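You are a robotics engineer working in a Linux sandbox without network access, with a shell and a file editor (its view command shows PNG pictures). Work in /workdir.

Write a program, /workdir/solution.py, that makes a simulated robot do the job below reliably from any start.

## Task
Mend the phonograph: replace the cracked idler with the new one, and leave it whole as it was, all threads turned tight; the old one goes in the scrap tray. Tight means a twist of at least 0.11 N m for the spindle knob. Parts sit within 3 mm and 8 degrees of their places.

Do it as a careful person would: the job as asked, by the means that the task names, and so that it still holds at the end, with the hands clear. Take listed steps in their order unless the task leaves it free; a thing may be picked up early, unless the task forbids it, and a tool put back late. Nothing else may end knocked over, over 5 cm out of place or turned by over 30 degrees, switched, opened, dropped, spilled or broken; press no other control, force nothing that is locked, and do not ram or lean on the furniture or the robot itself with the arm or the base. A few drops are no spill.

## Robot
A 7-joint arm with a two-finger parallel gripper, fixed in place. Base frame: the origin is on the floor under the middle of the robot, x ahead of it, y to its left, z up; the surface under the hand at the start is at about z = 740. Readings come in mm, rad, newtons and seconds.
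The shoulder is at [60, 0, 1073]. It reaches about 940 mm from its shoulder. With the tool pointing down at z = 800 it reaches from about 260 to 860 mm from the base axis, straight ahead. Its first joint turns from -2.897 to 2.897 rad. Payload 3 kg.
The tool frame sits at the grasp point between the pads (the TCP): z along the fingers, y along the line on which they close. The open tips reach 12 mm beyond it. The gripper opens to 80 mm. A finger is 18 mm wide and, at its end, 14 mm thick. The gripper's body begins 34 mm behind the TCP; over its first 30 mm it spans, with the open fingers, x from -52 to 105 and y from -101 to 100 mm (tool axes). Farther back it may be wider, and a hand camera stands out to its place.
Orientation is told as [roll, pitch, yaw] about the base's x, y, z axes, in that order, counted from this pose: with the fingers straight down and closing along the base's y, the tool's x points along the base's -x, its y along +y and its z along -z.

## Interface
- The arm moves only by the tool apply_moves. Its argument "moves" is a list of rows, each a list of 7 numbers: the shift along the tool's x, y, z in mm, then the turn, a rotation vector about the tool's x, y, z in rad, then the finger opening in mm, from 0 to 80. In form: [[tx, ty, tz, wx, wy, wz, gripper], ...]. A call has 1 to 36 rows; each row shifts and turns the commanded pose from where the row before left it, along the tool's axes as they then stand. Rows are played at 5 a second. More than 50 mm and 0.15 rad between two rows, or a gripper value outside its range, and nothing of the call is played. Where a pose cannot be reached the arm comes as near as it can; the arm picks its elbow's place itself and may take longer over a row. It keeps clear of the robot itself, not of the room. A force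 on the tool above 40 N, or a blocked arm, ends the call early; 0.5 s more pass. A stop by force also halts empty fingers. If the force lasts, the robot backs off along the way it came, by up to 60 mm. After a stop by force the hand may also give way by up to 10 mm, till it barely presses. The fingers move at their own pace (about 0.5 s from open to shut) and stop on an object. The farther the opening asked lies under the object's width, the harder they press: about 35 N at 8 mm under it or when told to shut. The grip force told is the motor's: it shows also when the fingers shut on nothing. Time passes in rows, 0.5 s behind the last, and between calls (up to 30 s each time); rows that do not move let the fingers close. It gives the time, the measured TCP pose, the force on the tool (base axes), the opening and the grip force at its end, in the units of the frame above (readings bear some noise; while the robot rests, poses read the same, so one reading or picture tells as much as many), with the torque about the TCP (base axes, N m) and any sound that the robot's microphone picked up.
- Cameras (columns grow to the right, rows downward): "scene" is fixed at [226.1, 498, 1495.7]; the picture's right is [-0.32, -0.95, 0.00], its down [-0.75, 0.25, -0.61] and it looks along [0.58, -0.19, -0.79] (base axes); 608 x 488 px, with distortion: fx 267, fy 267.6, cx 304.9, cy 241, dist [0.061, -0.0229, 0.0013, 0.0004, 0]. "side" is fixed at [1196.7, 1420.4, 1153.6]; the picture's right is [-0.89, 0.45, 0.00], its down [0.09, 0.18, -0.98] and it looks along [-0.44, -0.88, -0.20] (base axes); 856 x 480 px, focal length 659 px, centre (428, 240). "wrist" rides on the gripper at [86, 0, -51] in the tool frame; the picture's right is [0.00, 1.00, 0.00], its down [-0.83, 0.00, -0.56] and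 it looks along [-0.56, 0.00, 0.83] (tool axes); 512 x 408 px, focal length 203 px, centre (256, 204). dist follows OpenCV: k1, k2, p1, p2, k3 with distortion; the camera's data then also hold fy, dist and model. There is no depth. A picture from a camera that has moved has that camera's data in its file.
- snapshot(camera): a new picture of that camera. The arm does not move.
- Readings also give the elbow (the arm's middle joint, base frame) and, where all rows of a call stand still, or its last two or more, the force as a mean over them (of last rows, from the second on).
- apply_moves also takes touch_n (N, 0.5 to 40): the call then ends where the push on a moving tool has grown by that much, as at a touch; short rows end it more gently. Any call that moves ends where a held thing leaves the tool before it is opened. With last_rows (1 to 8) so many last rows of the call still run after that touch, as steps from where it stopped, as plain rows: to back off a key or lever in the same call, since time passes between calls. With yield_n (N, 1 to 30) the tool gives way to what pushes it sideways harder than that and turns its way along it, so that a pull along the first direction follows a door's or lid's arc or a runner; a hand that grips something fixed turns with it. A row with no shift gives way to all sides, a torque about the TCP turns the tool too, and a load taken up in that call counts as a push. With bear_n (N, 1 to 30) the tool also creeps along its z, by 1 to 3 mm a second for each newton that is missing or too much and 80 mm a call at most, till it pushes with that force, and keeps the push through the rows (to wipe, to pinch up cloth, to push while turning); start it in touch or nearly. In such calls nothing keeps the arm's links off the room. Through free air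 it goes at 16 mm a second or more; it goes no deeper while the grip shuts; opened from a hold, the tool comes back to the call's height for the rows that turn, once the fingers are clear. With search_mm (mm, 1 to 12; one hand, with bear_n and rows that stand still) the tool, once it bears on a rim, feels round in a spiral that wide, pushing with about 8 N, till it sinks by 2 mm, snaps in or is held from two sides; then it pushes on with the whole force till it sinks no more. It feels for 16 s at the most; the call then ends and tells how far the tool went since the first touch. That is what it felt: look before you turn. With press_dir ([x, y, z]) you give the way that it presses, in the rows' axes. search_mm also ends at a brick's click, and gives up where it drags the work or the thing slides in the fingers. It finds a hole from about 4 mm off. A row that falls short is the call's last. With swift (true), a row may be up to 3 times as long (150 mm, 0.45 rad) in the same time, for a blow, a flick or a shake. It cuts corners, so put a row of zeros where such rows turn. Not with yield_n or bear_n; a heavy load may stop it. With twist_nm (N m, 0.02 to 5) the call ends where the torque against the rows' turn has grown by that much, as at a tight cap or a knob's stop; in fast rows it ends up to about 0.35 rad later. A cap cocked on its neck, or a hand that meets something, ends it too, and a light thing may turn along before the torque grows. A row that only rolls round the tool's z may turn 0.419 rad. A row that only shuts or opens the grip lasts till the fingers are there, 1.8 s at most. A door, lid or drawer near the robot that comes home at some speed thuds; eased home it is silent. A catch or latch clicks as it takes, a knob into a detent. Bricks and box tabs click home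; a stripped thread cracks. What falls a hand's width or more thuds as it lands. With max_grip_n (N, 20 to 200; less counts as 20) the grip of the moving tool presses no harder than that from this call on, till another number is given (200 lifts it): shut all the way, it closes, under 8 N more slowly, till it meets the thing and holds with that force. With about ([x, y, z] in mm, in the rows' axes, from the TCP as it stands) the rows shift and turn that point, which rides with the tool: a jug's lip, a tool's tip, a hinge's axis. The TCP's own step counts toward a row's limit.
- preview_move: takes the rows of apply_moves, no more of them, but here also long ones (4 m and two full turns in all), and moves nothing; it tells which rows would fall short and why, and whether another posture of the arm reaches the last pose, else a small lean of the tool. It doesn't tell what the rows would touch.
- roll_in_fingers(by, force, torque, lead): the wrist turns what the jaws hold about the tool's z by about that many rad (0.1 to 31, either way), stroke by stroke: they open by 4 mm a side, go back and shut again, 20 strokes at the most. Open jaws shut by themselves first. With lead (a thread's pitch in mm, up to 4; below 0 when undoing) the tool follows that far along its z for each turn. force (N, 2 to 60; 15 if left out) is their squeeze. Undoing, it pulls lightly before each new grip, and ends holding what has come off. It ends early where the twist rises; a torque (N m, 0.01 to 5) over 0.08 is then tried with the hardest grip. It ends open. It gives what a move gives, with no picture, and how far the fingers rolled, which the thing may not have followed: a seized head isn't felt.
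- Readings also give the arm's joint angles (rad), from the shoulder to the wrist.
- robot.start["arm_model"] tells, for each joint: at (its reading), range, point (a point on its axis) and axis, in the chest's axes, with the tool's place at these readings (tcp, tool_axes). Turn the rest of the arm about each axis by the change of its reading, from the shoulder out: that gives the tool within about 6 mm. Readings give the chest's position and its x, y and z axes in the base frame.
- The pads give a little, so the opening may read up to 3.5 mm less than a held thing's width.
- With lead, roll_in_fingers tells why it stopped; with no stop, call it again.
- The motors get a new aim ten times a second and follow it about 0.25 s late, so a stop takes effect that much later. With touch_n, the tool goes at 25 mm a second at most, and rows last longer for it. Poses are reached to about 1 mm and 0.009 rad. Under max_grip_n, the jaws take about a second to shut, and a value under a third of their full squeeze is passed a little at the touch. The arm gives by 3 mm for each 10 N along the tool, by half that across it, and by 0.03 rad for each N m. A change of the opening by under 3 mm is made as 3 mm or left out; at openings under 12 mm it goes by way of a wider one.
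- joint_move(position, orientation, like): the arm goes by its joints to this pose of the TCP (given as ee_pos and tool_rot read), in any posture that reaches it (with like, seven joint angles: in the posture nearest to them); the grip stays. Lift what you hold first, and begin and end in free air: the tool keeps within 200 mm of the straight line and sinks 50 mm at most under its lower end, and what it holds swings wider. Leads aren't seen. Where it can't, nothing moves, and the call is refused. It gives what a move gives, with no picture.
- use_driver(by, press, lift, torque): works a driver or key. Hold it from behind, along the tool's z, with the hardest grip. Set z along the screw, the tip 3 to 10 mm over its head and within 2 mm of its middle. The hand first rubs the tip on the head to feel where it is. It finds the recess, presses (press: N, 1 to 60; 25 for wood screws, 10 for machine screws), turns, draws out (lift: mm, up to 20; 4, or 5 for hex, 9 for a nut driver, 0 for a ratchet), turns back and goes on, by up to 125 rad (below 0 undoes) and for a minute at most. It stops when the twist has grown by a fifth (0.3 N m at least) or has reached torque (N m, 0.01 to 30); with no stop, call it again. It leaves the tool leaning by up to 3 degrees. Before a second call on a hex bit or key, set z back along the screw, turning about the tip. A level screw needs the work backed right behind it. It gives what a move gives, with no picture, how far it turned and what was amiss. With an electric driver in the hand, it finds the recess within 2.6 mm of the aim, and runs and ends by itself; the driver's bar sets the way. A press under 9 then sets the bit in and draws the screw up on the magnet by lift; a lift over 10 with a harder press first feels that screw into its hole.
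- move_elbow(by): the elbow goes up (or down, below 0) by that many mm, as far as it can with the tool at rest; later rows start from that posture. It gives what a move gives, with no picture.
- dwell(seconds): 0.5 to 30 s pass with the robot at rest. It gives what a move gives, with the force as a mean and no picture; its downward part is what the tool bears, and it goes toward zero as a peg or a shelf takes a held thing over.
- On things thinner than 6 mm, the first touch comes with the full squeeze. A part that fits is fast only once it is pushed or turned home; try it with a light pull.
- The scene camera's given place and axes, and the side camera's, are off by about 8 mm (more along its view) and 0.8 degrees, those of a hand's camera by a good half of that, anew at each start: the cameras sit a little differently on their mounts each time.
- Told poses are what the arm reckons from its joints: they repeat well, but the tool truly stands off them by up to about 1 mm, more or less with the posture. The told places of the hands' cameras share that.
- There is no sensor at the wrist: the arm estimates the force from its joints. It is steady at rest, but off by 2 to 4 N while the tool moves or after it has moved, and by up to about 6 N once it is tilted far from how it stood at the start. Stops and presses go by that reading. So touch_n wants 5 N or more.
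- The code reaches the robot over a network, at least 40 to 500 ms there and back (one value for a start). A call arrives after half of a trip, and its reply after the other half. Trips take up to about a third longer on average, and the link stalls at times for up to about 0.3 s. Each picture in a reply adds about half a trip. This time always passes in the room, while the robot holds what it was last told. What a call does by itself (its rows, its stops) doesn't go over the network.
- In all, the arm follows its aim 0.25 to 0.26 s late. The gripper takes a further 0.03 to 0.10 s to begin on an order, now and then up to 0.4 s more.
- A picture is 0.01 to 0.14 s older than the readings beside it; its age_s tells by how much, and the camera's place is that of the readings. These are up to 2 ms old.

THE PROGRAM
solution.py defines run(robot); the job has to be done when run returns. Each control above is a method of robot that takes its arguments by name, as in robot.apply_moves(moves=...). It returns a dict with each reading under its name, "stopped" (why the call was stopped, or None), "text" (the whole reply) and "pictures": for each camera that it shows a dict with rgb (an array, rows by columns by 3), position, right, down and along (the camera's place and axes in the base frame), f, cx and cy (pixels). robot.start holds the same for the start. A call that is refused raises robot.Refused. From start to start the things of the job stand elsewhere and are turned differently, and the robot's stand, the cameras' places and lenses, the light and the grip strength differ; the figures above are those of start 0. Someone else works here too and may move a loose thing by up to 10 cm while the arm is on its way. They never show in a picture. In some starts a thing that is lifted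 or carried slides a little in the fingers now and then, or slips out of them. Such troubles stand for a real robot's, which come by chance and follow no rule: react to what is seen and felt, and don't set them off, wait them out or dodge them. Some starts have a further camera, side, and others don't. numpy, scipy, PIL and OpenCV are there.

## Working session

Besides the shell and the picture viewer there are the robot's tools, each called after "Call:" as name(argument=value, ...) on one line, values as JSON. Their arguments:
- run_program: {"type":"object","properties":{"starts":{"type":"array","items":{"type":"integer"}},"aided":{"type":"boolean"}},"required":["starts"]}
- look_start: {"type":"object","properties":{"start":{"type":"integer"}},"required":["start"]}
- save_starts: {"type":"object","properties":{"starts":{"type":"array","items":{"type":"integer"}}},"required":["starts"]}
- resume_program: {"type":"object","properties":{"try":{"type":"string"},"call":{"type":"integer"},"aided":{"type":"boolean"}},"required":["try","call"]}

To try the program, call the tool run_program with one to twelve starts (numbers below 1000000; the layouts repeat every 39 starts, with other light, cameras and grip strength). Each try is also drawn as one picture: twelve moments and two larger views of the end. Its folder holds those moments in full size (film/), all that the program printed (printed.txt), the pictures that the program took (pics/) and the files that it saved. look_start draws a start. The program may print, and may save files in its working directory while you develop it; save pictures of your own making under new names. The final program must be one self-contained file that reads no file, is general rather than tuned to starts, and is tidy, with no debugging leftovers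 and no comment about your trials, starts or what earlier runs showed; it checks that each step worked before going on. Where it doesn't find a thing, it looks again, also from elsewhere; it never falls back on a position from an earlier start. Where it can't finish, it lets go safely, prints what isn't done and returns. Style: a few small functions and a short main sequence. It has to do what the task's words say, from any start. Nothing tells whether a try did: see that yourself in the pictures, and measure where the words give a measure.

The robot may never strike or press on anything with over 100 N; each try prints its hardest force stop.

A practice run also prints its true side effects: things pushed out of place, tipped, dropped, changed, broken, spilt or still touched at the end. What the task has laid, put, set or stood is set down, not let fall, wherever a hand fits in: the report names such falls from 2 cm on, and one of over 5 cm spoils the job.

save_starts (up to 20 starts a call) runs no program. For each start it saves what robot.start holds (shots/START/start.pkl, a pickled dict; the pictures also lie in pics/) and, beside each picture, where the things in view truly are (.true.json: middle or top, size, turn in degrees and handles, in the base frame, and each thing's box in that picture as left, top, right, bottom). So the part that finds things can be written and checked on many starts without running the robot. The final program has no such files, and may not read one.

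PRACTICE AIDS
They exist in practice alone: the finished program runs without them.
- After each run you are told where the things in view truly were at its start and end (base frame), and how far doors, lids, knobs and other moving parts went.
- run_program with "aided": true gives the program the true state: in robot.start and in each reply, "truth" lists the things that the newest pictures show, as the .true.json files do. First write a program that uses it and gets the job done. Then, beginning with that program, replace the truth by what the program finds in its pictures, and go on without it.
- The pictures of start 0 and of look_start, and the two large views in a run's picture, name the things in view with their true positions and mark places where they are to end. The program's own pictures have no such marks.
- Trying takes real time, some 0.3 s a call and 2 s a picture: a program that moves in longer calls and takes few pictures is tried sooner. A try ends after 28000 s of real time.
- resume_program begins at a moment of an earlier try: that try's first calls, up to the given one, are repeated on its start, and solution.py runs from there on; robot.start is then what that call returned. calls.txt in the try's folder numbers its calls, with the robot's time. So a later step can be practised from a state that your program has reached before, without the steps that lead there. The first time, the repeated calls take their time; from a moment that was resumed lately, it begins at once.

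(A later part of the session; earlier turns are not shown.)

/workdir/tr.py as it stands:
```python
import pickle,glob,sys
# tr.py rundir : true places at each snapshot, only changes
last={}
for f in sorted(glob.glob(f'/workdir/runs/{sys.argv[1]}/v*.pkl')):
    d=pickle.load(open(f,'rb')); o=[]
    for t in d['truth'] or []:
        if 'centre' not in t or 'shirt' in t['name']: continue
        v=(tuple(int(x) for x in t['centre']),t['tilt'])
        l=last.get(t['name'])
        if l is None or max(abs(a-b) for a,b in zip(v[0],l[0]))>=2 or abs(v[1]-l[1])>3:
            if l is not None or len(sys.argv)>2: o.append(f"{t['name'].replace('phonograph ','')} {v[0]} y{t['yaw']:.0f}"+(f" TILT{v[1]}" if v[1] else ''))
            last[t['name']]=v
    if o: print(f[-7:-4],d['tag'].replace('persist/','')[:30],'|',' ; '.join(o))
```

```bash
cd /workdir && cat lg.sh && cat src/dbg.py && grep -n "screw_on\|slip_on" runs/022_start43/log.txt | cut -c1-330 | head -60
```

```text
#!/bin/bash
# lg.sh dir from to : compact log
sed -n "${2:-1},${3:-999}p" $(ls runs/$1/log.txt runs/$1/printed.txt 2>/dev/null | head -1) | sed -E "s/persist\///; s/'stops so far: [0-9]+',? ?//; s/ r \[[^,]*, ([^,]*), ([^]]*)\]/ l\1 y\2/; s/ Mz [^ ]*//; s/ q \[[^]]*\]//; s/\{'touch_n': 6.0\}//; s/stopped in row [0-9]+: //; s/, /,/g; s/\[\]//; s/ +/ /g; s/^([0-9]+) .*\/([^\/ ]*\/[^\/ ]*\/[^\/ ]*) /\1 \2 /" | cut -c1-${4:-200}
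# ---- development logging (not part of the final program)
import pickle as _pk
_log=open('log.txt','w',buffering=1)
_print=print
def note(*a): _print(*a,file=_log)
def print(*a): note(*a); _print(*a)
class Logged:
    def __init__(s, robot):
        s.r=robot; s.start=robot.start; s.Refused=robot.Refused; s.n=0; s.last=robot.start; s.truth={}
        s.note(robot.start)
    def note(s,r):
        for t in r.get('truth') or []: s.truth[t['name']]=t
    def __getattr__(s,name):
        def call(**kw):
            import sys
            r=getattr(s.r,name)(**kw); s.n+=1; s.note(r)
            f=sys._getframe(1); st=[]
            while f and f.f_code.co_name!='run' and len(st)<7: st.append(f.f_code.co_name); f=f.f_back
            tag='/'.join(x for x in st[::-1] if x not in('play',))
            if name=='snapshot':
                _pk.dump(dict(pic=r['pictures'][kw['camera']],ee=s.last['ee_pos'],rot=s.last['tool_rot'],w=s.last['grip_width'],truth=r.get('truth'),tag=tag),open('v%03d.pkl'%s.n,'wb'))
                note(s.n,tag,'snapshot'); return r
            s.last=l=r
            f=sys._getframe(1); me=f.f_locals.get('self'); err=(np.array(l['ee_pos'])-me.aim).round(1).tolist() if hasattr(me,'aim') else ''
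            known=('clock','ee_pos','tool_rot','wrist_force','moment','grip_width','finger_force','joint a','elbow','joints allow','chest','mean force')
            o={k:v for k,v in kw.items() if k not in('moves','press_dir')}
            note(s.n,tag,o or '','t',l['clock'],'p',l['ee_pos'],'e',err,'r',l['tool_rot'],'F',l.get('mean force',l['wrist_force']),'Mz',l['moment'][2],'w',l['grip_width'],l['finger_force'],'q',[round(l['joint angles'][i],2) for i in(2,6)],'el',int(l['elbow'][2]),[x.replace('the force on the tool changed by as much as was asked; the commanded pose now lies on the row\'s line, as far along as the tool got','TOUCH') for x in l['text'].split('\n') if not x.startswith(known) and name!='move_elbow'] or '')
            return r
        return call
123:123 put_on/slip_on/travel/pass_over/rise/move  t 221.9 p [717.1, 385.9, 872.5] e [0.3, 0.4, 0.3] r [-0.002, -0.003, -1.466] F [-1.4, -0.8, -0.8] Mz -0.08 w 42.9 36.4 q [-0.24, 1.9] el 1197 
124:124 persist/put_on/slip_on/travel/pass_over/move  t 225.3 p [740.1, 185.2, 872.5] e [-0.1, 0.4, 0.3] r [-0.002, -0.004, 0.126] F [-0.2, -0.2, -0.8] Mz -0.06 w 42.9 36.7 q [0.01, 0.14] el 1260 
125:125 persist/put_on/slip_on/travel/pass_over/raise_elbow {'by': 100} t 226.4 p [740.4, 185.0, 872.3] e [0.2, 0.1, 0.0] r [-0.002, -0.004, 0.126] F [-0.8, -0.4, -0.8] Mz -0.12 w 42.9 37.0 q [0.01, 0.14] el 1260 
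126:126 persist/put_on/slip_on/travel/lower/feel {'touch_n': 6.0} t 229.1 p [740.5, 184.8, 828.7] e [0.3, -0.0, -0.4] r [-0.002, -0.004, 0.126] F [0.0, -1.4, 1.7] Mz -0.15 w 42.9 36.8 q [0.01, 0.14] el 1240 
127:127 persist/put_on/slip_on/lower/feel {'touch_n': 6.0} t 232.3 p [740.2, 184.7, 806.7] e [0.0, -0.1, 5.8] r [-0.002, -0.004, 0.126] F [0.5, -2.1, 0.4] Mz -0.19 w 42.9 37.0 q [0.01, 0.14] el 1227 ['stopped in row 11: TOUCH']
139:139 press_on/slip_on/travel/pass_over/rise/move  t 248.1 p [739.5, 102.1, 870.8] e [-0.1, 0.5, -1.0] r [0.005, 0.007, 0.132] F [-0.5, -0.3, 0.2] Mz -0.08 w 13.8 36.5 q [0.0, 0.01] el 1272 
140:140 persist/press_on/slip_on/travel/pass_over/move  t 249.6 p [740.4, 185.6, 871.0] e [0.2, 0.8, -0.8] r [-0.003, -0.002, 0.229] F [0.0, -0.7, 0.4] Mz -0.16 w 13.8 36.8 q [0.03, 0.06] el 1258 
141:141 persist/press_on/slip_on/travel/lower/feel {'touch_n': 6.0} t 252.4 p [740.6, 185.0, 829.4] e [0.4, 0.2, 0.6] r [-0.002, -0.002, 0.229] F [-0.1, -0.8, 0.7] Mz -0.1 w 13.8 37.4 q [0.03, 0.06] el 1240 
142:142 persist/press_on/slip_on/lower/feel {'touch_n': 6.0} t 254.7 p [740.6, 184.8, 816.8] e [0.4, 0.0, 6.7] r [-0.002, -0.002, 0.229] F [0.1, -0.6, 2.6] Mz -0.11 w 13.8 37.0 q [0.03, 0.06] el 1232 ['stopped in row 8: TOUCH']
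159:159 put_on/slip_on/travel/pass_over/rise/move  t 279.6 p [693.8, -158.0, 903.1] e [-0.8, 0.2, -0.3] r [0.0, 0.0, 0.23] F [1.0, -0.5, -2.5] Mz -0.17 w 36.0 36.7 q [-0.03, -0.49] el 1308 
160:160 persist/put_on/slip_on/travel/pass_over/move  t 283.8 p [691.6, 147.6, 902.9] e [-2.0, -0.8, -0.5] r [-0.002, 0.0, 0.235] F [-0.5, -2.2, -2.2] Mz -0.19 w 36.0 37.3 q [0.07, 0.03] el 1311 
161:161 persist/put_on/slip_on/travel/lower/feel {'touch_n': 6.0} t 285.1 p [693.8, 148.2, 897.7] e [0.2, -0.2, 0.3] r [-0.002, -0.001, 0.235] F [0.3, -1.8, -1.1] Mz -0.01 w 36.0 36.9 q [0.07, 0.03] el 1308 
162:162 persist/put_on/slip_on/lower/feel {'touch_n': 6.0} t 290.6 p [693.7, 148.1, 837.7] e [0.1, -0.3, 5.3] r [-0.002, 0.0, 0.235] F [-0.2, -0.8, -1.0] Mz -0.01 w 36.0 36.7 q [0.07, 0.03] el 1283 ['stopped in row 23: TOUCH']
166:166 screw_on/take/approach/travel/pass_over/move  t 296.1 p [670.2, -16.3, 870.0] e [-0.8, 1.1, -0.5] r [0.005, -0.007, 0.733] F [1.0, 0.0, 0.4] Mz -0.23 w 37.0 0.0 q [0.12, -0.72] el 1318 
167:167 screw_on/take/approach/travel/lower/move  t 297.3 p [671.4, -17.9, 813.3] e [0.4, -0.5, -0.2] r [0.002, -0.004, 0.728] F [-0.4, -2.2, 0.6] Mz -0.09 w 37.0 0.1 q [0.1, -0.7] el 1292 
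168:168 screw_on/take/approach/travel/lower/feel {'touch_n': 6.0} t 299.0 p [670.6, -17.5, 795.6] e [-0.4, -0.1, -0.3] r [0.003, -0.006, 0.728] F [-1.3, -2.0, 1.1] Mz -0.16 w 37.0 0.1 q [0.1, -0.69] el 1284 
169:169 persist/screw_on/take/approach/inspect/look snapshot
170:170 persist/screw_on/take/grip/lower/feel {'touch_n': 6.0} t 301.4 p [671.1, -17.1, 777.7] e [0.5, 0.8, -0.2] r [0.003, -0.006, 0.728] F [-0.5, -2.6, 1.5] Mz 0.0 w 37.0 0.1 q [0.09, -0.69] el 1272 
171:171 persist/screw_on/take/grip/lower/feel {'touch_n': 6.0} t 302.9 p [670.5, -18.2, 765.2] e [-0.1, -0.3, -0.7] r [0.003, -0.004, 0.728] F [-0.5, -0.7, 2.8] Mz -0.1 w 37.0 0.1 q [0.09, -0.69] el 1266 
172:172 persist/screw_on/take/grip/grip/stay  t 304.1 p [670.3, -18.1, 765.0] e [-0.3, -0.2, -0.9] r [0.003, -0.004, 0.728] F [-0.51, -0.74, 2.74] Mz -0.11 w 26.6 37.4 q [0.09, -0.69] el 1266 
173:173 persist/screw_on/take/lift/pull  t 305.2 p [670.2, -18.1, 781.3] e [-0.4, -0.2, -0.6] r [0.003, -0.004, 0.728] F [-0.9, -1.1, -0.3] Mz -0.21 w 26.6 37.4 q [0.1, -0.69] el 1276 
174:174 screw_on/slip_on/travel/pass_over/rise/move  t 308.0 p [670.6, -17.6, 874.5] e [-0.0, 0.3, -0.8] r [0.003, -0.004, 0.728] F [0.6, -2.0, 0.6] Mz -0.21 w 26.6 36.9 q [0.12, -0.71] el 1321 
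175:175 persist/screw_on/slip_on/travel/pass_over/move  t 310.2 p [693.7, 148.8, 874.2] e [0.3, 0.6, -1.1] r [-0.006, 0.006, 0.23] F [-0.1, -2.2, 0.2] Mz -0.12 w 26.6 37.3 q [0.07, 0.04] el 1298 
176:176 persist/screw_on/slip_on/travel/lower/feel {'touch_n': 6.0} t 311.6 p [693.5, 148.5, 868.4] e [0.1, 0.3, -0.5] r [-0.005, 0.005, 0.232] F [0.8, -1.7, 0.8] Mz 0.02 w 26.6 37.4 q [0.07, 0.04] el 1296 
177:177 persist/screw_on/slip_on/lower/feel {'touch_n': 6.0} t 313.6 p [693.5, 148.0, 858.8] e [0.1, -0.2, 11.5] r [-0.002, 0.004, 0.232] F [-0.6, -1.1, 2.1] Mz -0.08 w 26.6 36.4 q [0.07, 0.04] el 1291 ['stopped in row 7: TOUCH']
178:178 persist/screw_on/slip_on/lower/feel {'touch_n': 6.0} t 314.9 p [693.5, 148.0, 858.8] e [0.1, -0.2, 11.5] r [0.0, 0.004, 0.232] F [-0.3, -1.2, 1.9] Mz -0.1 w 26.6 36.6 q [0.07, 0.04] el 1291 ['stopped in row 2: TOUCH']
179:179 persist/screw_on/roll {'bear_n': 5} t 317.2 p [694.0, 148.5, 858.4] e [0.6, 0.3, -0.4] r [0.002, -0.004, -1.776] F [3.3, 1.3, 3.1] Mz -0.15 w 26.6 37.0 q [-0.3, 1.86] el 1288 
180:180 persist/screw_on/release/grip/stay  t 318.8 p [693.9, 148.5, 858.3] e [0.5, 0.3, -0.5] r [0.002, -0.004, -1.782] F [0.04, -0.92, 2.05] Mz -0.03 w 37.4 0.1 q [-0.3, 1.86] el 1288 
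181:181 persist/screw_on/confirm/rise/move  t 319.8 p [693.3, 148.0, 892.0] e [-0.1, -0.2, -1.8] r [0.002, -0.004, -1.771] F [-1.1, 0.0, 0.7] Mz -0.11 w 37.4 0.0 q [-0.31, 1.87] el 1303 
182:182 persist/screw_on/confirm/inspect/look snapshot
183:183 persist/screw_on/turn_knob/grip/stay  t 321.6 p [693.4, 148.0, 892.0] e [0.0, -0.1, -1.3] r [0.002, -0.004, -1.773] F [-0.7, -0.08, 0.58] Mz -0.12 w 37.4 0.1 q [-0.31, 1.87] el 1301 
192:191 screw_on/take/approach/travel/pass_over/move  t 343.9 p [693.5, 147.8, 883.8] e [-0.4, -0.4, 0.5] r [0.003, -0.001, 0.232] F [-0.9, -2.1, 1.3] Mz -0.05 w 37.4 0.0 q [-0.02, -0.01] el 1303 
193:192 persist/screw_on/take/approach/inspect/look snapshot
195:194 screw_on/take/approach/travel/pass_over/move  t 346.9 p [693.2, 148.3, 890.0] e [0.0, 0.2, 0.4] r [0.003, -0.001, 0.232] F [-0.4, -1.3, 0.8] Mz -0.27 w 37.4 0.1 q [-0.02, -0.01] el 1306 
196:195 persist/screw_on/take/approach/inspect/look snapshot
197:196 persist/screw_on/take/unscrew/pass_over/move  t 351.7 p [693.4, 147.7, 885.3] e [-0.5, -0.4, 0.5] r [0.0, 0.003, -1.777] F [0.2, -1.0, -0.3] Mz -0.01 w 37.4 0.1 q [-0.39, 1.82] el 1297 
198:197 persist/screw_on/take/unscrew/pass_over/raise_elbow {'by': 100} t 353.1 p [693.4, 147.9, 885.1] e [-0.4, -0.1, 0.2] r [0.0, 0.002, -1.771] F [-1.1, -1.3, -0.5] Mz -0.1 w 37.4 0.1 q [-0.13, 1.94] el 1302 
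199:198 persist/screw_on/take/unscrew/touch_top/move  t 354.6 p [693.3, 147.7, 880.8] e [-0.6, -0.4, -0.3] r [0.0, 0.002, -1.771] F [0.3, -1.1, 1.6] Mz -0.17 w 0.0 25.2 q [-0.13, 1.94] el 1301 
200:199 persist/screw_on/take/unscrew/touch_top/feel {'touch_n': 6.0} t 356.7 p [693.1, 147.8, 870.4] e [-0.6, -0.2, 14.3] r [0.0, 0.002, -1.771] F [0.1, -1.4, 2.3] Mz 0.01 w 0.0 24.8 q [-0.13, 1.94] el 1296 ['stopped in row 7: TOUCH']
201:200 screw_on/take/unscrew/touch_top/rise/move  t 357.6 p [693.1, 148.1, 880.2] e [-0.6, 0.1, -0.2] r [0.0, 0.002, -1.771] F [-0.8, 1.0, -0.9] Mz -0.16 w 0.0 25.6 q [-0.13, 1.94] el 1301 
202:201 screw_on/take/unscrew/turn_knob/grip/stay  t 358.8 p [693.2, 148.1, 880.3] e [-0.4, 0.1, -0.0] r [0.001, 0.002, -1.771] F [-0.78, 0.95, -0.76] Mz -0.15 w 37.0 0.0 q [-0.13, 1.94] el 1301 
203:202 persist/screw_on/take/unscrew/turn_knob/roll  t 359.8 p [693.7, 148.3, 859.2] e [0.3, 0.3, 0.3] r [0.001, 0.004, -1.773] F [-0.9, -0.6, 0.9] Mz 0.05 w 37.0 0.0 q [-0.13, 1.93] el 1291 
204:203 persist/screw_on/take/unscrew/turn_knob/move  t 360.8 p [693.1, 147.8, 858.9] e [-0.8, -0.3, 0.0] r [-0.003, -0.007, -1.772] F [0.5, -1.4, -0.6] Mz -0.12 w 37.0 0.1 q [-0.13, 1.94] el 1291 
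205:204 screw_on/take/unscrew/turn_knob/grip/stay  t 362.0 p [693.5, 147.8, 859.4] e [-0.2, -0.2, 0.5] r [-0.003, -0.005, -1.773] F [1.22, -1.65, 0.22] Mz -0.17 w 26.6 37.1 q [-0.13, 1.94] el 1292 
206:205 persist/screw_on/take/unscrew/turn_knob/roll  t 365.6 p [693.3, 147.6, 860.1] e [-0.4, -0.4, 0.3] r [0.003, -0.005, -2.454] F [0.4, -1.1, 1.2] Mz -0.07 w 26.6 36.7 q [0.84, -3.16] el 1253 
207:206 persist/screw_on/take/unscrew/feel {'touch_n': 6.0} t 367.3 p [693.3, 148.1, 866.4] e [-0.4, 0.1, 0.5] r [0.004, -0.006, -2.457] F [0.3, -1.2, 0.4] Mz -0.37 w 26.6 37.1 q [0.85, -3.16] el 1256 
208:207 persist/screw_on/take/lift/pull  t 368.5 p [693.6, 147.8, 882.2] e [-0.1, -0.2, 0.3] r [0.004, -0.006, -2.457] F [0.2, -0.5, -0.6] Mz -0.31 w 26.6 37.0 q [0.87, -3.17] el 1264 
209:208 persist/screw_on/take/lift/rise/move  t 369.4 p [693.4, 148.1, 886.1] e [-0.3, 0.1, 0.6] r [0.002, -0.006, -2.457] F [0.0, -1.4, -0.6] Mz -0.23 w 26.6 36.7 q [0.87, -3.17] el 1265 
210:209 persist/screw_on/slip_on/travel/pass_over/move  t 375.8 p [694.0, 148.0, 874.6] e [0.1, -0.1, -0.5] r [-0.002, 0.002, 0.237] F [-0.7, -1.5, 0.8] Mz 0.02 w 26.2 37.4 q [0.24, 0.11] el 1297 
211:210 persist/screw_on/slip_on/travel/pass_over/raise_elbow {'by': 100} t 376.8 p [693.9, 148.2, 874.6] e [-0.1, 0.1, -0.4] r [-0.002, 0.0, 0.236] F [-0.9, -1.6, 1.1] Mz 0.08 w 26.2 36.9 q [0.24, 0.11] el 1297 
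212:211 persist/screw_on/slip_on/travel/lower/feel {'touch_n': 6.0} t 378.2 p [694.1, 148.1, 868.8] e [0.2, 0.0, -0.1] r [-0.002, 0.0, 0.227] F [-0.2, -0.5, 1.5] Mz -0.02 w 26.2 37.0 q [0.23, 0.12] el 1294 
213:212 persist/screw_on/slip_on/lower/feel {'touch_n': 6.0} t 380.2 p [693.9, 148.1, 861.4] e [-0.0, 0.0, 14.1] r [-0.002, 0.002, 0.227] F [-1.1, -0.9, 2.0] Mz -0.17 w 26.2 36.6 q [0.23, 0.12] el 1290 ['stopped in row 6: TOUCH']
214:213 persist/screw_on/slip_on/lower/feel {'touch_n': 6.0} t 381.5 p [693.9, 148.1, 861.4] e [-0.0, 0.0, 14.1] r [-0.002, 0.002, 0.227] F [-1.0, -1.0, 2.1] Mz -0.15 w 26.2 36.4 q [0.23, 0.12] el 1290 ['stopped in row 3: TOUCH']
215:214 persist/screw_on/slip_on/search/stay {'bear_n': 10, 'search_mm': 4} t 391.6 p [693.6, 148.1, 861.4] e [-0.3, 0.0, 0.0] r [-0.005, -0.007, 0.209] F [-0.33, -1.69, 9.15] Mz -0.14 w 26.2 37.1 q [0.22, 0.14] el 1292 ['the tool went since the first touch: [-0.3, 0.0, 0.0]', 'stopped in row 3: it sank and bears again, or is he
216:215 persist/screw_on/slip_on/lower/feel {'touch_n': 6.0} t 393.1 p [693.6, 148.1, 861.4] e [0.0, 0.0, 14.1] r [-0.005, -0.007, 0.209] F [1.2, -2.0, 2.5] Mz -0.13 w 26.2 36.8 q [0.22, 0.14] el 1292 ['stopped in row 4: TOUCH']
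217:216 persist/screw_on/slip_on/lower/feel {'touch_n': 6.0} t 394.3 p [693.6, 148.0, 861.4] e [0.0, -0.1, 14.1] r [-0.005, -0.007, 0.209] F [1.1, -1.9, 2.9] Mz -0.13 w 26.2 36.8 q [0.22, 0.14] el 1292 ['stopped in row 2: TOUCH']
228:226 screw_on/take/approach/travel/pass_over/move  t 410.3 p [671.1, -17.1, 870.7] e [0.1, 0.3, 0.3] r [0.003, 0.0, 0.735] F [-1.2, -0.4, 0.1] Mz -0.22 w 37.3 0.0 q [0.27, -0.64] el 1317 
229:227 screw_on/take/approach/travel/lower/move  t 411.4 p [671.1, -17.9, 813.6] e [0.1, -0.5, 0.2] r [0.002, 0.003, 0.73] F [-0.8, -1.4, 0.9] Mz -0.08 w 37.3 0.1 q [0.23, -0.61] el 1290 
230:228 screw_on/take/approach/travel/lower/feel {'touch_n': 6.0} t 413.2 p [671.1, -17.0, 795.6] e [0.1, 0.4, -0.3] r [0.002, 0.002, 0.73] F [1.0, -0.9, 2.3] Mz -0.17 w 37.3 0.0 q [0.22, -0.6] el 1280 
231:229 persist/screw_on/take/approach/inspect/look snapshot
```

```bash
cd /workdir && for s in 10 20 13 41 43 45 46 47 50 51 53 55; do echo "== $s"; grep "screw_on/slip_on/lower/feel\|screw_on/slip_on/search" runs/022_start$s/log.txt | sed -E 's/.*slip_on\/([a-z]*).* p \[([^]]*)\] e \[([^]]*)\].* w ([0-9.]*) .*/\1 \2 | \3 | \4/' | awk '{printf "%s ; ", $0} END {print ""}'; done; sed -n 215p runs/022_start43/log.txt
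```

```text
== 10
lower 705.5, 159.1, 863.7 | 0.8, 0.4, 16.0 | 26.9 ; lower 705.6, 159.1, 863.7 | 0.9, 0.4, 16.0 | 26.9 ; search 703.0, 157.9, 860.1 | -1.7, -0.8, -3.6 | 26.7 ; lower 703.0, 157.9, 860.1 | 0.0, 0.0, 12.4 | 26.7 ; lower 703.0, 157.9, 860.1 | 0.0, 0.0, 12.4 | 26.7 ; lower 703.4, 158.6, 862.7 | -0.1, 0.2, 15.0 | 26.7 ; lower 703.4, 158.5, 862.5 | -0.1, 0.1, 14.8 | 26.7 ; search 703.3, 158.1, 860.0 | -0.2, -0.3, -2.5 | 26.7 ; lower 703.3, 158.1, 860.1 | 0.0, 0.0, 12.4 | 26.7 ; lower 703.3, 158.1, 860.1 | 0.0, 0.0, 12.4 | 26.7 ; lower 702.4, 159.2, 863.0 | 0.5, 0.6, 15.3 | 26.7 ; lower 702.3, 157.6, 859.4 | 0.4, -1.0, 11.7 | 26.7 ; lower 701.9, 157.2, 859.3 | -0.1, -0.3, 11.6 | 26.7 ; lower 701.9, 157.2, 859.3 | -0.1, -0.3, 11.6 | 26.7 ; lower 701.9, 157.3, 859.9 | -0.2, -0.4, 12.2 | 26.7 ; lower 701.9, 157.3, 859.9 | -0.2, -0.4, 12.2 | 26.7 ; 
== 20
lower 811.6, 29.2, 862.7 | 0.9, 0.2, 15.6 | 26.5 ; lower 810.8, 28.8, 861.9 | 0.1, -0.2, 14.8 | 26.5 ; search 810.5, 28.5, 858.9 | -0.2, -0.5, -3.0 | 26.5 ; lower 810.5, 28.5, 858.9 | 0.0, 0.0, 11.8 | 26.5 ; lower 810.5, 28.5, 858.9 | 0.0, 0.0, 11.8 | 26.5 ; lower 811.5, 28.9, 864.3 | 0.4, -0.1, 17.2 | 26.2 ; lower 811.3, 28.8, 864.3 | 0.2, -0.2, 17.2 | 26.2 ; search 809.3, 28.6, 860.9 | -1.8, -0.4, -3.4 | 26.2 ; lower 809.3, 28.6, 860.9 | 0.0, 0.0, 13.8 | 26.2 ; lower 809.3, 28.6, 860.9 | 0.0, 0.0, 13.8 | 26.0 ; lower 811.3, 29.2, 862.6 | 0.4, 0.4, 15.5 | 26.5 ; lower 811.6, 29.2, 862.6 | 0.7, 0.4, 15.5 | 26.5 ; search 808.5, 28.6, 859.0 | -2.4, -0.2, -3.6 | 26.2 ; lower 808.5, 28.7, 859.0 | 0.0, 0.1, 11.9 | 26.2 ; lower 808.5, 28.7, 859.0 | 0.0, 0.1, 11.9 | 26.2 ; lower 811.4, 29.2, 864.3 | 0.5, 0.1, 17.2 | 26.2 ; lower 811.5, 29.0, 864.3 | 0.6, -0.1, 17.2 | 26.2 ; search 809.0, 28.7, 860.7 | -1.9, -0.4, -3.6 |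 26.2 ; lower 809.0, 28.7, 860.7 | 0.0, 0.0, 13.6 | 26.2 ; lower 809.0, 28.7, 860.7 | 0.0, 0.0, 13.6 | 26.2 ; lower 811.2, 29.3, 861.5 | 0.7, -0.0, 14.4 | 26.2 ; lower 810.5, 28.9, 861.7 | -0.0, -0.4, 14.6 | 26.2 ; search 808.6, 28.9, 858.1 | -1.9, -0.4, -3.6 | 26.2 ; lower 808.6, 28.8, 858.1 | 0.0, -0.1, 11.0 | 26.2 ; lower 808.6, 28.8, 858.1 | 0.0, -0.1, 11.0 | 26.2 ; 
== 13
lower 734.5, 91.2, 863.2 | 0.6, 0.4, 15.6 | 26.2 ; lower 734.5, 91.2, 863.2 | 0.6, 0.4, 15.6 | 26.2 ; search 732.9, 89.9, 859.8 | -1.0, -0.9, -3.4 | 26.2 ; lower 732.9, 89.9, 859.8 | 0.0, 0.0, 12.2 | 26.2 ; lower 732.9, 90.0, 859.8 | 0.0, 0.1, 12.2 | 26.2 ; lower 733.3, 90.2, 863.0 | 0.0, -0.5, 15.4 | 26.2 ; lower 733.3, 90.3, 863.0 | 0.0, -0.4, 15.4 | 26.2 ; search 731.3, 89.9, 859.5 | -2.0, -0.8, -3.5 | 26.2 ; lower 731.3, 89.9, 859.5 | 0.0, 0.0, 11.9 | 26.2 ; lower 731.3, 89.9, 859.5 | 0.0, 0.0, 11.9 | 26.2 ; lower 733.2, 91.1, 862.6 | 0.1, 0.3, 15.0 | 26.2 ; lower 733.3, 91.2, 862.6 | 0.2, 0.4, 15.0 | 26.2 ; search 731.1, 89.7, 859.1 | -2.0, -1.1, -3.5 | 26.2 ; lower 731.1, 89.7, 859.1 | 0.0, 0.0, 11.5 | 26.2 ; lower 731.1, 89.7, 859.1 | 0.0, 0.0, 11.5 | 26.2 ; lower 732.6, 89.9, 861.8 | -0.1, -0.6, 14.2 | 26.2 ; lower 731.6, 90.0, 859.3 | -1.1, -0.5, 11.7 | 26.2 ; lower 733.7, 90.5, 863.0 | 0.7, 0.0, 15.4 | 26.2 ; lower 734.1, 90.6, 862.9 | 1.1, 0.1, 15.3 | 26.2 ; search 732.1, 90.0, 859.1 | -0.9, -0.5, -3.8 | 26.2 ; lower 732.1, 90.0, 859.1 | 0.0, 0.0, 11.5 | 26.2 ; lower 732.1, 90.0, 859.1 | 0.0, 0.0, 11.5 | 26.2 ; 
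== 41
lower 653.9, 94.8, 858.8 | 0.2, -0.1, 11.8 | 26.5 ; lower 653.9, 94.9, 858.8 | 0.2, -0.0, 11.8 | 26.5 ; lower 654.1, 94.6, 858.8 | 0.2, 0.2, 11.8 | 26.5 ; lower 654.1, 94.6, 858.8 | 0.2, 0.2, 11.8 | 26.5 ; lower 653.4, 94.6, 859.2 | -0.2, 0.1, 12.2 | 26.5 ; lower 653.4, 94.6, 859.2 | -0.2, 0.1, 12.2 | 26.5 ; lower 653.4, 94.7, 859.1 | 0.5, 0.1, 12.1 | 26.5 ; lower 653.4, 94.7, 859.1 | 0.5, 0.1, 12.1 | 26.5 ; lower 653.1, 94.4, 858.7 | 0.1, 0.1, 11.7 | 26.5 ; lower 653.2, 94.4, 858.7 | 0.2, 0.1, 11.7 | 26.5 ; 
== 43
lower 693.5, 148.0, 858.8 | 0.1, -0.2, 11.5 | 26.6 ; lower 693.5, 148.0, 858.8 | 0.1, -0.2, 11.5 | 26.6 ; lower 693.9, 148.1, 861.4 | -0.0, 0.0, 14.1 | 26.2 ; lower 693.9, 148.1, 861.4 | -0.0, 0.0, 14.1 | 26.2 ; search 693.6, 148.1, 861.4 | -0.3, 0.0, 0.0 | 26.2 ; lower 693.6, 148.1, 861.4 | 0.0, 0.0, 14.1 | 26.2 ; lower 693.6, 148.0, 861.4 | 0.0, -0.1, 14.1 | 26.2 ; lower 691.6, 147.6, 859.4 | -0.1, -0.0, 12.1 | 26.4 ; lower 691.6, 147.6, 859.4 | -0.1, -0.0, 12.1 | 26.4 ; lower 692.8, 147.9, 861.4 | 1.0, 0.6, 14.1 | 26.2 ; lower 692.8, 147.9, 861.4 | 1.0, 0.6, 14.1 | 26.2 ; search 692.7, 147.9, 861.4 | 0.9, 0.6, 0.0 | 26.2 ; lower 692.7, 147.9, 861.4 | 0.0, 0.0, 14.1 | 26.2 ; lower 692.7, 147.9, 861.4 | 0.0, 0.0, 14.1 | 26.2 ; lower 690.2, 147.2, 859.7 | -0.0, 0.2, 12.4 | 26.4 ; lower 690.3, 147.1, 859.7 | 0.1, 0.1, 12.4 | 26.4 ; 
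== 45
lower 600.6, 157.4, 859.4 | -0.3, -0.5, 12.3 | 26.6 ; lower 600.6, 157.4, 859.4 | -0.3, -0.5, 12.3 | 26.6 ; lower 600.3, 157.9, 864.5 | 0.1, 0.1, 17.4 | 26.3 ; lower 600.4, 157.9, 864.5 | 0.2, 0.1, 17.4 | 26.3 ; search 598.4, 156.7, 861.1 | -1.8, -1.1, -3.4 | 26.3 ; lower 598.4, 156.7, 861.1 | 0.0, 0.0, 14.0 | 26.3 ; lower 598.4, 156.7, 861.1 | 0.0, 0.0, 14.0 | 26.3 ; lower 599.9, 157.0, 858.9 | 0.2, -0.6, 11.8 | 26.6 ; lower 599.9, 157.0, 858.9 | 0.2, -0.6, 11.8 | 26.6 ; lower 599.6, 157.6, 862.1 | -0.1, 0.1, 15.0 | 26.6 ; lower 599.4, 157.5, 861.9 | -0.3, -0.0, 14.8 | 26.6 ; search 598.6, 156.8, 858.5 | -1.1, -0.7, -3.4 | 26.6 ; lower 598.6, 156.8, 858.5 | 0.0, 0.0, 11.4 | 26.6 ; lower 598.6, 156.8, 858.5 | 0.0, 0.0, 11.4 | 26.6 ; lower 598.8, 156.7, 859.5 | -0.3, -0.8, 12.4 | 26.6 ; lower 598.8, 156.7, 859.5 | -0.3, -0.8, 12.4 | 26.6 ; 
== 46
lower 623.7, 190.3, 859.0 | -0.2, 0.8, 11.4 | 26.8 ; lower 623.7, 190.3, 859.0 | -0.2, 0.8, 11.4 | 26.8 ; lower 624.7, 189.9, 861.9 | 1.0, 0.3, 14.3 | 26.8 ; lower 624.6, 190.2, 859.0 | 0.9, 0.6, 11.4 | 26.8 ; lower 624.1, 190.1, 859.9 | 0.8, 0.6, 12.3 | 26.6 ; lower 624.1, 190.1, 859.9 | 0.8, 0.6, 12.3 | 26.6 ; lower 623.2, 188.9, 863.2 | -0.0, -0.4, 15.6 | 26.6 ; lower 623.4, 189.0, 863.2 | 0.2, -0.3, 15.6 | 26.6 ; search 624.8, 190.2, 859.5 | 1.6, 0.9, -3.7 | 26.6 ; lower 624.8, 190.2, 859.5 | 0.0, 0.0, 11.9 | 26.6 ; lower 624.8, 190.2, 859.5 | 0.0, 0.0, 11.9 | 26.6 ; lower 623.2, 188.6, 862.7 | 0.2, -0.2, 15.1 | 26.6 ; lower 623.1, 188.7, 862.7 | 0.1, -0.1, 15.1 | 26.6 ; search 623.9, 189.7, 859.3 | 0.9, 0.9, -3.4 | 26.6 ; lower 623.9, 189.7, 859.3 | 0.0, 0.0, 11.7 | 26.6 ; lower 623.9, 189.7, 859.3 | 0.0, 0.0, 11.7 | 26.6 ; 
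== 47
lower 635.6, 244.9, 859.4 | -0.8, 0.3, 12.4 | 26.6 ; lower 635.6, 244.9, 859.4 | -0.8, 0.3, 12.4 | 26.6 ; lower 636.4, 245.2, 859.0 | 0.6, 0.9, 12.0 | 26.6 ; lower 636.4, 245.2, 859.0 | 0.6, 0.9, 12.0 | 26.6 ; lower 636.0, 244.5, 862.9 | 0.5, 0.5, 15.9 | 26.6 ; lower 635.9, 244.7, 859.0 | 0.4, 0.7, 12.0 | 26.2 ; lower 635.5, 244.4, 858.8 | 0.0, 0.5, 11.8 | 26.2 ; lower 635.5, 244.4, 858.8 | 0.0, 0.5, 11.8 | 26.2 ; lower 635.4, 244.3, 859.4 | -0.1, 0.4, 12.4 | 26.2 ; lower 635.4, 244.3, 859.4 | -0.1, 0.4, 12.4 | 26.2 ; 
== 50
lower 730.9, 35.8, 859.2 | -0.6, -0.5, 12.0 | 26.6 ; lower 730.9, 35.8, 859.1 | -0.6, -0.5, 11.9 | 26.6 ; lower 732.2, 35.9, 862.2 | 0.6, -0.1, 15.0 | 26.6 ; lower 731.7, 35.6, 859.4 | 0.1, -0.4, 12.2 | 26.6 ; lower 731.1, 35.7, 859.0 | -0.6, -0.4, 11.8 | 26.6 ; lower 731.1, 35.7, 859.0 | -0.6, -0.4, 11.8 | 26.6 ; lower 731.6, 35.8, 862.7 | -0.4, -0.3, 15.5 | 26.6 ; lower 731.6, 35.9, 859.8 | -0.4, -0.2, 12.6 | 26.6 ; lower 731.6, 35.4, 859.0 | 0.1, -0.6, 11.8 | 26.6 ; lower 731.7, 35.4, 859.0 | 0.2, -0.6, 11.8 | 26.6 ; 
== 51
lower 604.0, 134.6, 860.1 | -0.1, 0.6, 12.2 | 26.9 ; lower 604.0, 134.6, 860.1 | -0.1, 0.6, 12.2 | 26.9 ; lower 604.5, 134.4, 862.8 | 0.5, 0.5, 14.9 | 27.2 ; lower 603.6, 134.7, 859.9 | -0.4, 0.8, 12.0 | 27.2 ; lower 603.9, 134.2, 859.6 | 0.1, 0.3, 11.7 | 27.2 ; lower 603.9, 134.2, 859.6 | 0.1, 0.3, 11.7 | 27.2 ; lower 603.5, 133.9, 859.9 | -0.2, 0.2, 12.0 | 27.2 ; lower 603.5, 133.9, 859.9 | -0.2, 0.2, 12.0 | 27.2 ; lower 604.0, 134.0, 862.3 | 0.3, 0.5, 14.4 | 27.2 ; lower 603.8, 134.0, 862.0 | 0.1, 0.5, 14.1 | 27.2 ; search 603.7, 133.9, 859.6 | 0.0, 0.4, -2.4 | 27.2 ; lower 603.7, 133.9, 859.7 | 0.0, 0.0, 11.8 | 27.2 ; lower 603.7, 133.9, 859.7 | 0.0, 0.0, 11.8 | 27.2 ; 
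== 53
lower 609.1, 234.0, 862.8 | -0.0, 0.8, 15.2 | 27.0 ; lower 609.0, 234.0, 862.8 | -0.1, 0.8, 15.2 | 27.0 ; search 610.4, 232.8, 859.1 | 1.3, -0.4, -3.7 | 27.0 ; lower 610.4, 232.7, 859.0 | 0.0, -0.1, 11.4 | 27.0 ; lower 610.4, 232.7, 859.0 | 0.0, -0.1, 11.4 | 27.0 ; lower 609.6, 233.7, 863.2 | 0.4, 0.2, 15.6 | 27.0 ; lower 609.6, 234.0, 863.2 | 0.4, 0.5, 15.6 | 27.0 ; search 608.3, 231.8, 859.5 | -0.9, -1.7, -3.7 | 26.8 ; lower 608.3, 231.8, 859.6 | 0.0, 0.0, 12.0 | 26.8 ; lower 608.3, 231.8, 859.5 | 0.0, 0.0, 11.9 | 26.8 ; lower 608.6, 233.8, 863.5 | -0.1, 0.4, 15.9 | 26.8 ; lower 608.8, 233.8, 863.5 | 0.1, 0.4, 15.9 | 26.8 ; search 608.6, 231.9, 860.0 | -0.1, -1.5, -3.5 | 26.8 ; lower 608.6, 231.9, 860.0 | 0.0, 0.0, 12.4 | 26.8 ; lower 608.6, 231.9, 860.0 | 0.0, 0.0, 12.4 | 26.8 ; lower 608.5, 233.1, 862.8 | -0.1, 0.1, 15.2 | 26.7 ; lower 608.5, 233.0, 862.7 | -0.1, -0.0, 15.1 | 26.7 ; search 608.1, 232.0, 859.7 | -0.5, -1.0, -3.0 | 26.6 ; lower 608.1, 232.0, 859.7 | 0.0, 0.0, 12.1 | 26.6 ; lower 608.1, 232.0, 859.7 | 0.0, 0.0, 12.1 | 26.6 ; lower 609.2, 233.5, 862.9 | 0.7, 0.4, 15.3 | 26.6 ; lower 608.7, 233.1, 862.8 | 0.2, -0.0, 15.2 | 26.6 ; search 607.9, 231.8, 859.7 | -0.6, -1.3, -3.1 | 26.6 ; lower 607.9, 231.8, 859.7 | 0.0, 0.0, 12.1 | 26.6 ; lower 607.9, 231.8, 859.7 | 0.0, 0.0, 12.1 | 26.6 ; 
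== 55
lower 735.5, 130.1, 859.9 | -0.3, 0.4, 12.0 | 26.6 ; lower 735.5, 130.1, 859.9 | -0.3, 0.4, 12.0 | 26.6 ; lower 736.1, 130.0, 860.3 | 0.2, 0.1, 12.4 | 26.6 ; lower 736.1, 130.0, 860.3 | 0.2, 0.1, 12.4 | 26.6 ; lower 735.4, 130.1, 860.0 | -0.1, 0.4, 12.1 | 26.6 ; lower 735.4, 130.1, 860.0 | -0.1, 0.4, 12.1 | 26.6 ; lower 735.8, 130.0, 859.8 | 0.2, 0.6, 11.9 | 26.6 ; lower 735.8, 130.0, 859.8 | 0.2, 0.6, 11.9 | 26.6 ; lower 735.5, 130.0, 859.3 | 0.1, 0.6, 11.4 | 26.6 ; lower 735.5, 130.0, 859.3 | 0.1, 0.6, 11.4 | 26.6 ; 
214 persist/screw_on/slip_on/search/stay {'bear_n': 10, 'search_mm': 4} t 391.6 p [693.6, 148.1, 861.4] e [-0.3, 0.0, 0.0] r [-0.005, -0.007, 0.209] F [-0.33, -1.69, 9.15] Mz -0.14 w 26.2 37.1 q [0.22, 0.14] el 1292 ['the tool went since the first touch: [-0.3, 0.0, 0.0]', 'stopped in row 3: it sank and bears again, or is held from two sides; the commanded pose is now the measured one']
```

```bash
cd /workdir && ./lg.sh 022_start43 192 226 260 | cut -c1-260; python tr.py 022_start43 2>&1 | tail -30
```

```text
191 travel/pass_over/move t 343.9 p [693.5,147.8,883.8] e [-0.4,-0.4,0.5] l-0.001 y0.232 F [-0.9,-2.1,1.3] w 37.4 0.0 el 1303 
192 approach/inspect/look snapshot
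193 pass_over/rise/move t 345.9 p [693.2,148.2,890.1] e [-0.6,0.1,0.5] l-0.001 y0.232 F [-0.3,-1.2,0.6] w 37.4 0.0 el 1306 
194 travel/pass_over/move t 346.9 p [693.2,148.3,890.0] e [0.0,0.2,0.4] l-0.001 y0.232 F [-0.4,-1.3,0.8] w 37.4 0.1 el 1306 
195 approach/inspect/look snapshot
196 unscrew/pass_over/move t 351.7 p [693.4,147.7,885.3] e [-0.5,-0.4,0.5] l0.003 y-1.777 F [0.2,-1.0,-0.3] w 37.4 0.1 el 1297 
197 unscrew/pass_over/raise_elbow {'by': 100} t 353.1 p [693.4,147.9,885.1] e [-0.4,-0.1,0.2] l0.002 y-1.771 F [-1.1,-1.3,-0.5] w 37.4 0.1 el 1302 
198 unscrew/touch_top/move t 354.6 p [693.3,147.7,880.8] e [-0.6,-0.4,-0.3] l0.002 y-1.771 F [0.3,-1.1,1.6] w 0.0 25.2 el 1301 
199 unscrew/touch_top/feel t 356.7 p [693.1,147.8,870.4] e [-0.6,-0.2,14.3] l0.002 y-1.771 F [0.1,-1.4,2.3] w 0.0 24.8 el 1296 ['TOUCH']
200 touch_top/rise/move t 357.6 p [693.1,148.1,880.2] e [-0.6,0.1,-0.2] l0.002 y-1.771 F [-0.8,1.0,-0.9] w 0.0 25.6 el 1301 
201 turn_knob/grip/stay t 358.8 p [693.2,148.1,880.3] e [-0.4,0.1,-0.0] l0.002 y-1.771 F [-0.78,0.95,-0.76] w 37.0 0.0 el 1301 
202 unscrew/turn_knob/roll t 359.8 p [693.7,148.3,859.2] e [0.3,0.3,0.3] l0.004 y-1.773 F [-0.9,-0.6,0.9] w 37.0 0.0 el 1291 
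203 unscrew/turn_knob/move t 360.8 p [693.1,147.8,858.9] e [-0.8,-0.3,0.0] l-0.007 y-1.772 F [0.5,-1.4,-0.6] w 37.0 0.1 el 1291 
204 turn_knob/grip/stay t 362.0 p [693.5,147.8,859.4] e [-0.2,-0.2,0.5] l-0.005 y-1.773 F [1.22,-1.65,0.22] w 26.6 37.1 el 1292 
205 unscrew/turn_knob/roll t 365.6 p [693.3,147.6,860.1] e [-0.4,-0.4,0.3] l-0.005 y-2.454 F [0.4,-1.1,1.2] w 26.6 36.7 el 1253 
206 take/unscrew/feel t 367.3 p [693.3,148.1,866.4] e [-0.4,0.1,0.5] l-0.006 y-2.457 F [0.3,-1.2,0.4] w 26.6 37.1 el 1256 
207 take/lift/pull t 368.5 p [693.6,147.8,882.2] e [-0.1,-0.2,0.3] l-0.006 y-2.457 F [0.2,-0.5,-0.6] w 26.6 37.0 el 1264 
208 lift/rise/move t 369.4 p [693.4,148.1,886.1] e [-0.3,0.1,0.6] l-0.006 y-2.457 F [0.0,-1.4,-0.6] w 26.6 36.7 el 1265 
209 travel/pass_over/move t 375.8 p [694.0,148.0,874.6] e [0.1,-0.1,-0.5] l0.002 y0.237 F [-0.7,-1.5,0.8] w 26.2 37.4 el 1297 
210 travel/pass_over/raise_elbow {'by': 100} t 376.8 p [693.9,148.2,874.6] e [-0.1,0.1,-0.4] l0.0 y0.236 F [-0.9,-1.6,1.1] w 26.2 36.9 el 1297 
211 travel/lower/feel t 378.2 p [694.1,148.1,868.8] e [0.2,0.0,-0.1] l0.0 y0.227 F [-0.2,-0.5,1.5] w 26.2 37.0 el 1294 
212 slip_on/lower/feel t 380.2 p [693.9,148.1,861.4] e [-0.0,0.0,14.1] l0.002 y0.227 F [-1.1,-0.9,2.0] w 26.2 36.6 el 1290 ['TOUCH']
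213 slip_on/lower/feel t 381.5 p [693.9,148.1,861.4] e [-0.0,0.0,14.1] l0.002 y0.227 F [-1.0,-1.0,2.1] w 26.2 36.4 el 1290 ['TOUCH']
214 slip_on/search/stay {'bear_n': 10,'search_mm': 4} t 391.6 p [693.6,148.1,861.4] e [-0.3,0.0,0.0] l-0.007 y0.209 F [-0.33,-1.69,9.15] w 26.2 37.1 el 1292 ['the tool went since the first touch: [-0.3,0.0,0.0]','it sank and bears again,or is held from two sid
215 slip_on/lower/feel t 393.1 p [693.6,148.1,861.4] e [0.0,0.0,14.1] l-0.007 y0.209 F [1.2,-2.0,2.5] w 26.2 36.8 el 1292 ['TOUCH']
216 slip_on/lower/feel t 394.3 p [693.6,148.0,861.4] e [0.0,-0.1,14.1] l-0.007 y0.209 F [1.1,-1.9,2.9] w 26.2 36.8 el 1292 ['TOUCH']
the spindle knob does not go on its shaft; trying again
217 pass_over/rise/move t 395.5 p [693.3,147.8,875.5] e [-0.3,-0.3,0.0] l-0.007 y0.209 F [0.0,-0.9,-0.6] w 26.2 36.9 el 1298 
218 set_down/pass_over/move t 397.7 p [670.6,-16.9,875.2] e [-0.4,0.5,-0.3] l0.002 y0.724 F [0.5,0.2,-0.1] w 26.2 36.9 el 1320 
219 set_down/lower/move t 399.0 p [670.6,-17.2,818.4] e [-0.4,0.2,0.4] l0.0 y0.731 F [-1.0,-0.4,1.8] w 26.2 37.1 el 1294 
220 set_down/lower/feel t 402.6 p [670.8,-17.8,768.1] e [-0.2,-0.4,11.2] l0.002 y0.731 F [-0.3,-0.4,2.1] w 26.2 37.3 el 1265 ['TOUCH']
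221 release/grip/stay t 403.5 p [670.7,-17.7,767.9] e [-0.3,-0.3,-0.2] l0.002 y0.731 F [-0.58,-0.76,1.88] w 37.3 0.1 el 1265 
222 let_go/rise/move t 405.1 p [671.0,-17.9,919.2] e [0.0,-0.5,-0.2] l0.0 y0.731 F [-0.9,-1.3,0.0] w 37.3 0.2 el 1335 
223 let_go/move t 406.1 p [671.5,-17.6,918.7] e [0.5,-0.2,-0.7] l0.0 y0.733 F [-0.9,-1.3,0.2] w 37.3 0.1 el 1335 
224 travel/pass_over/move t 407.9 p [694.7,148.2,919.4] e [0.8,0.1,0.0] l0.002 y0.227 F [-0.4,-1.6,0.9] w 37.3 0.1 el 1312 
074 put_aside/take/approach/inspec | spindle knob (671, -18, 757) y1
088 put_aside/take/approach/inspec | platter (736, -123, 770) y85
100 scrap/take/approach/inspect/lo | idler cap (739, 101, 794) y79
108 scrap/look | cracked idler (646, 506, 863) y112 TILT1
113 scrap/look | cracked idler (646, 505, 757) y112
130 put_on/confirm/inspect/look | new idler (740, 184, 797) y-179
146 press_on/confirm/inspect/look | idler cap (741, 184, 808) y85
151 put_on/take/approach/inspect/l | platter (695, -159, 770) y85
165 put_on/confirm/inspect/look | platter (694, 148, 814) y85
182 screw_on/confirm/inspect/look | spindle knob (694, 148, 850) y-143
225 lookouts/look | case (702, 186, 797) y82 ; platter (692, 147, 814) y85 ; spindle knob (670, -19, 757) y3
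243 screw_on/confirm/inspect/look | spindle knob (692, 147, 850) y-140
286 lookouts/look | new idler (737, 182, 797) y-180 ; platter (690, 146, 814) y84 ; spindle knob (659, -18, 757) y-3
303 screw_on/confirm/inspect/look | spindle knob (690, 147, 850) y-141
```

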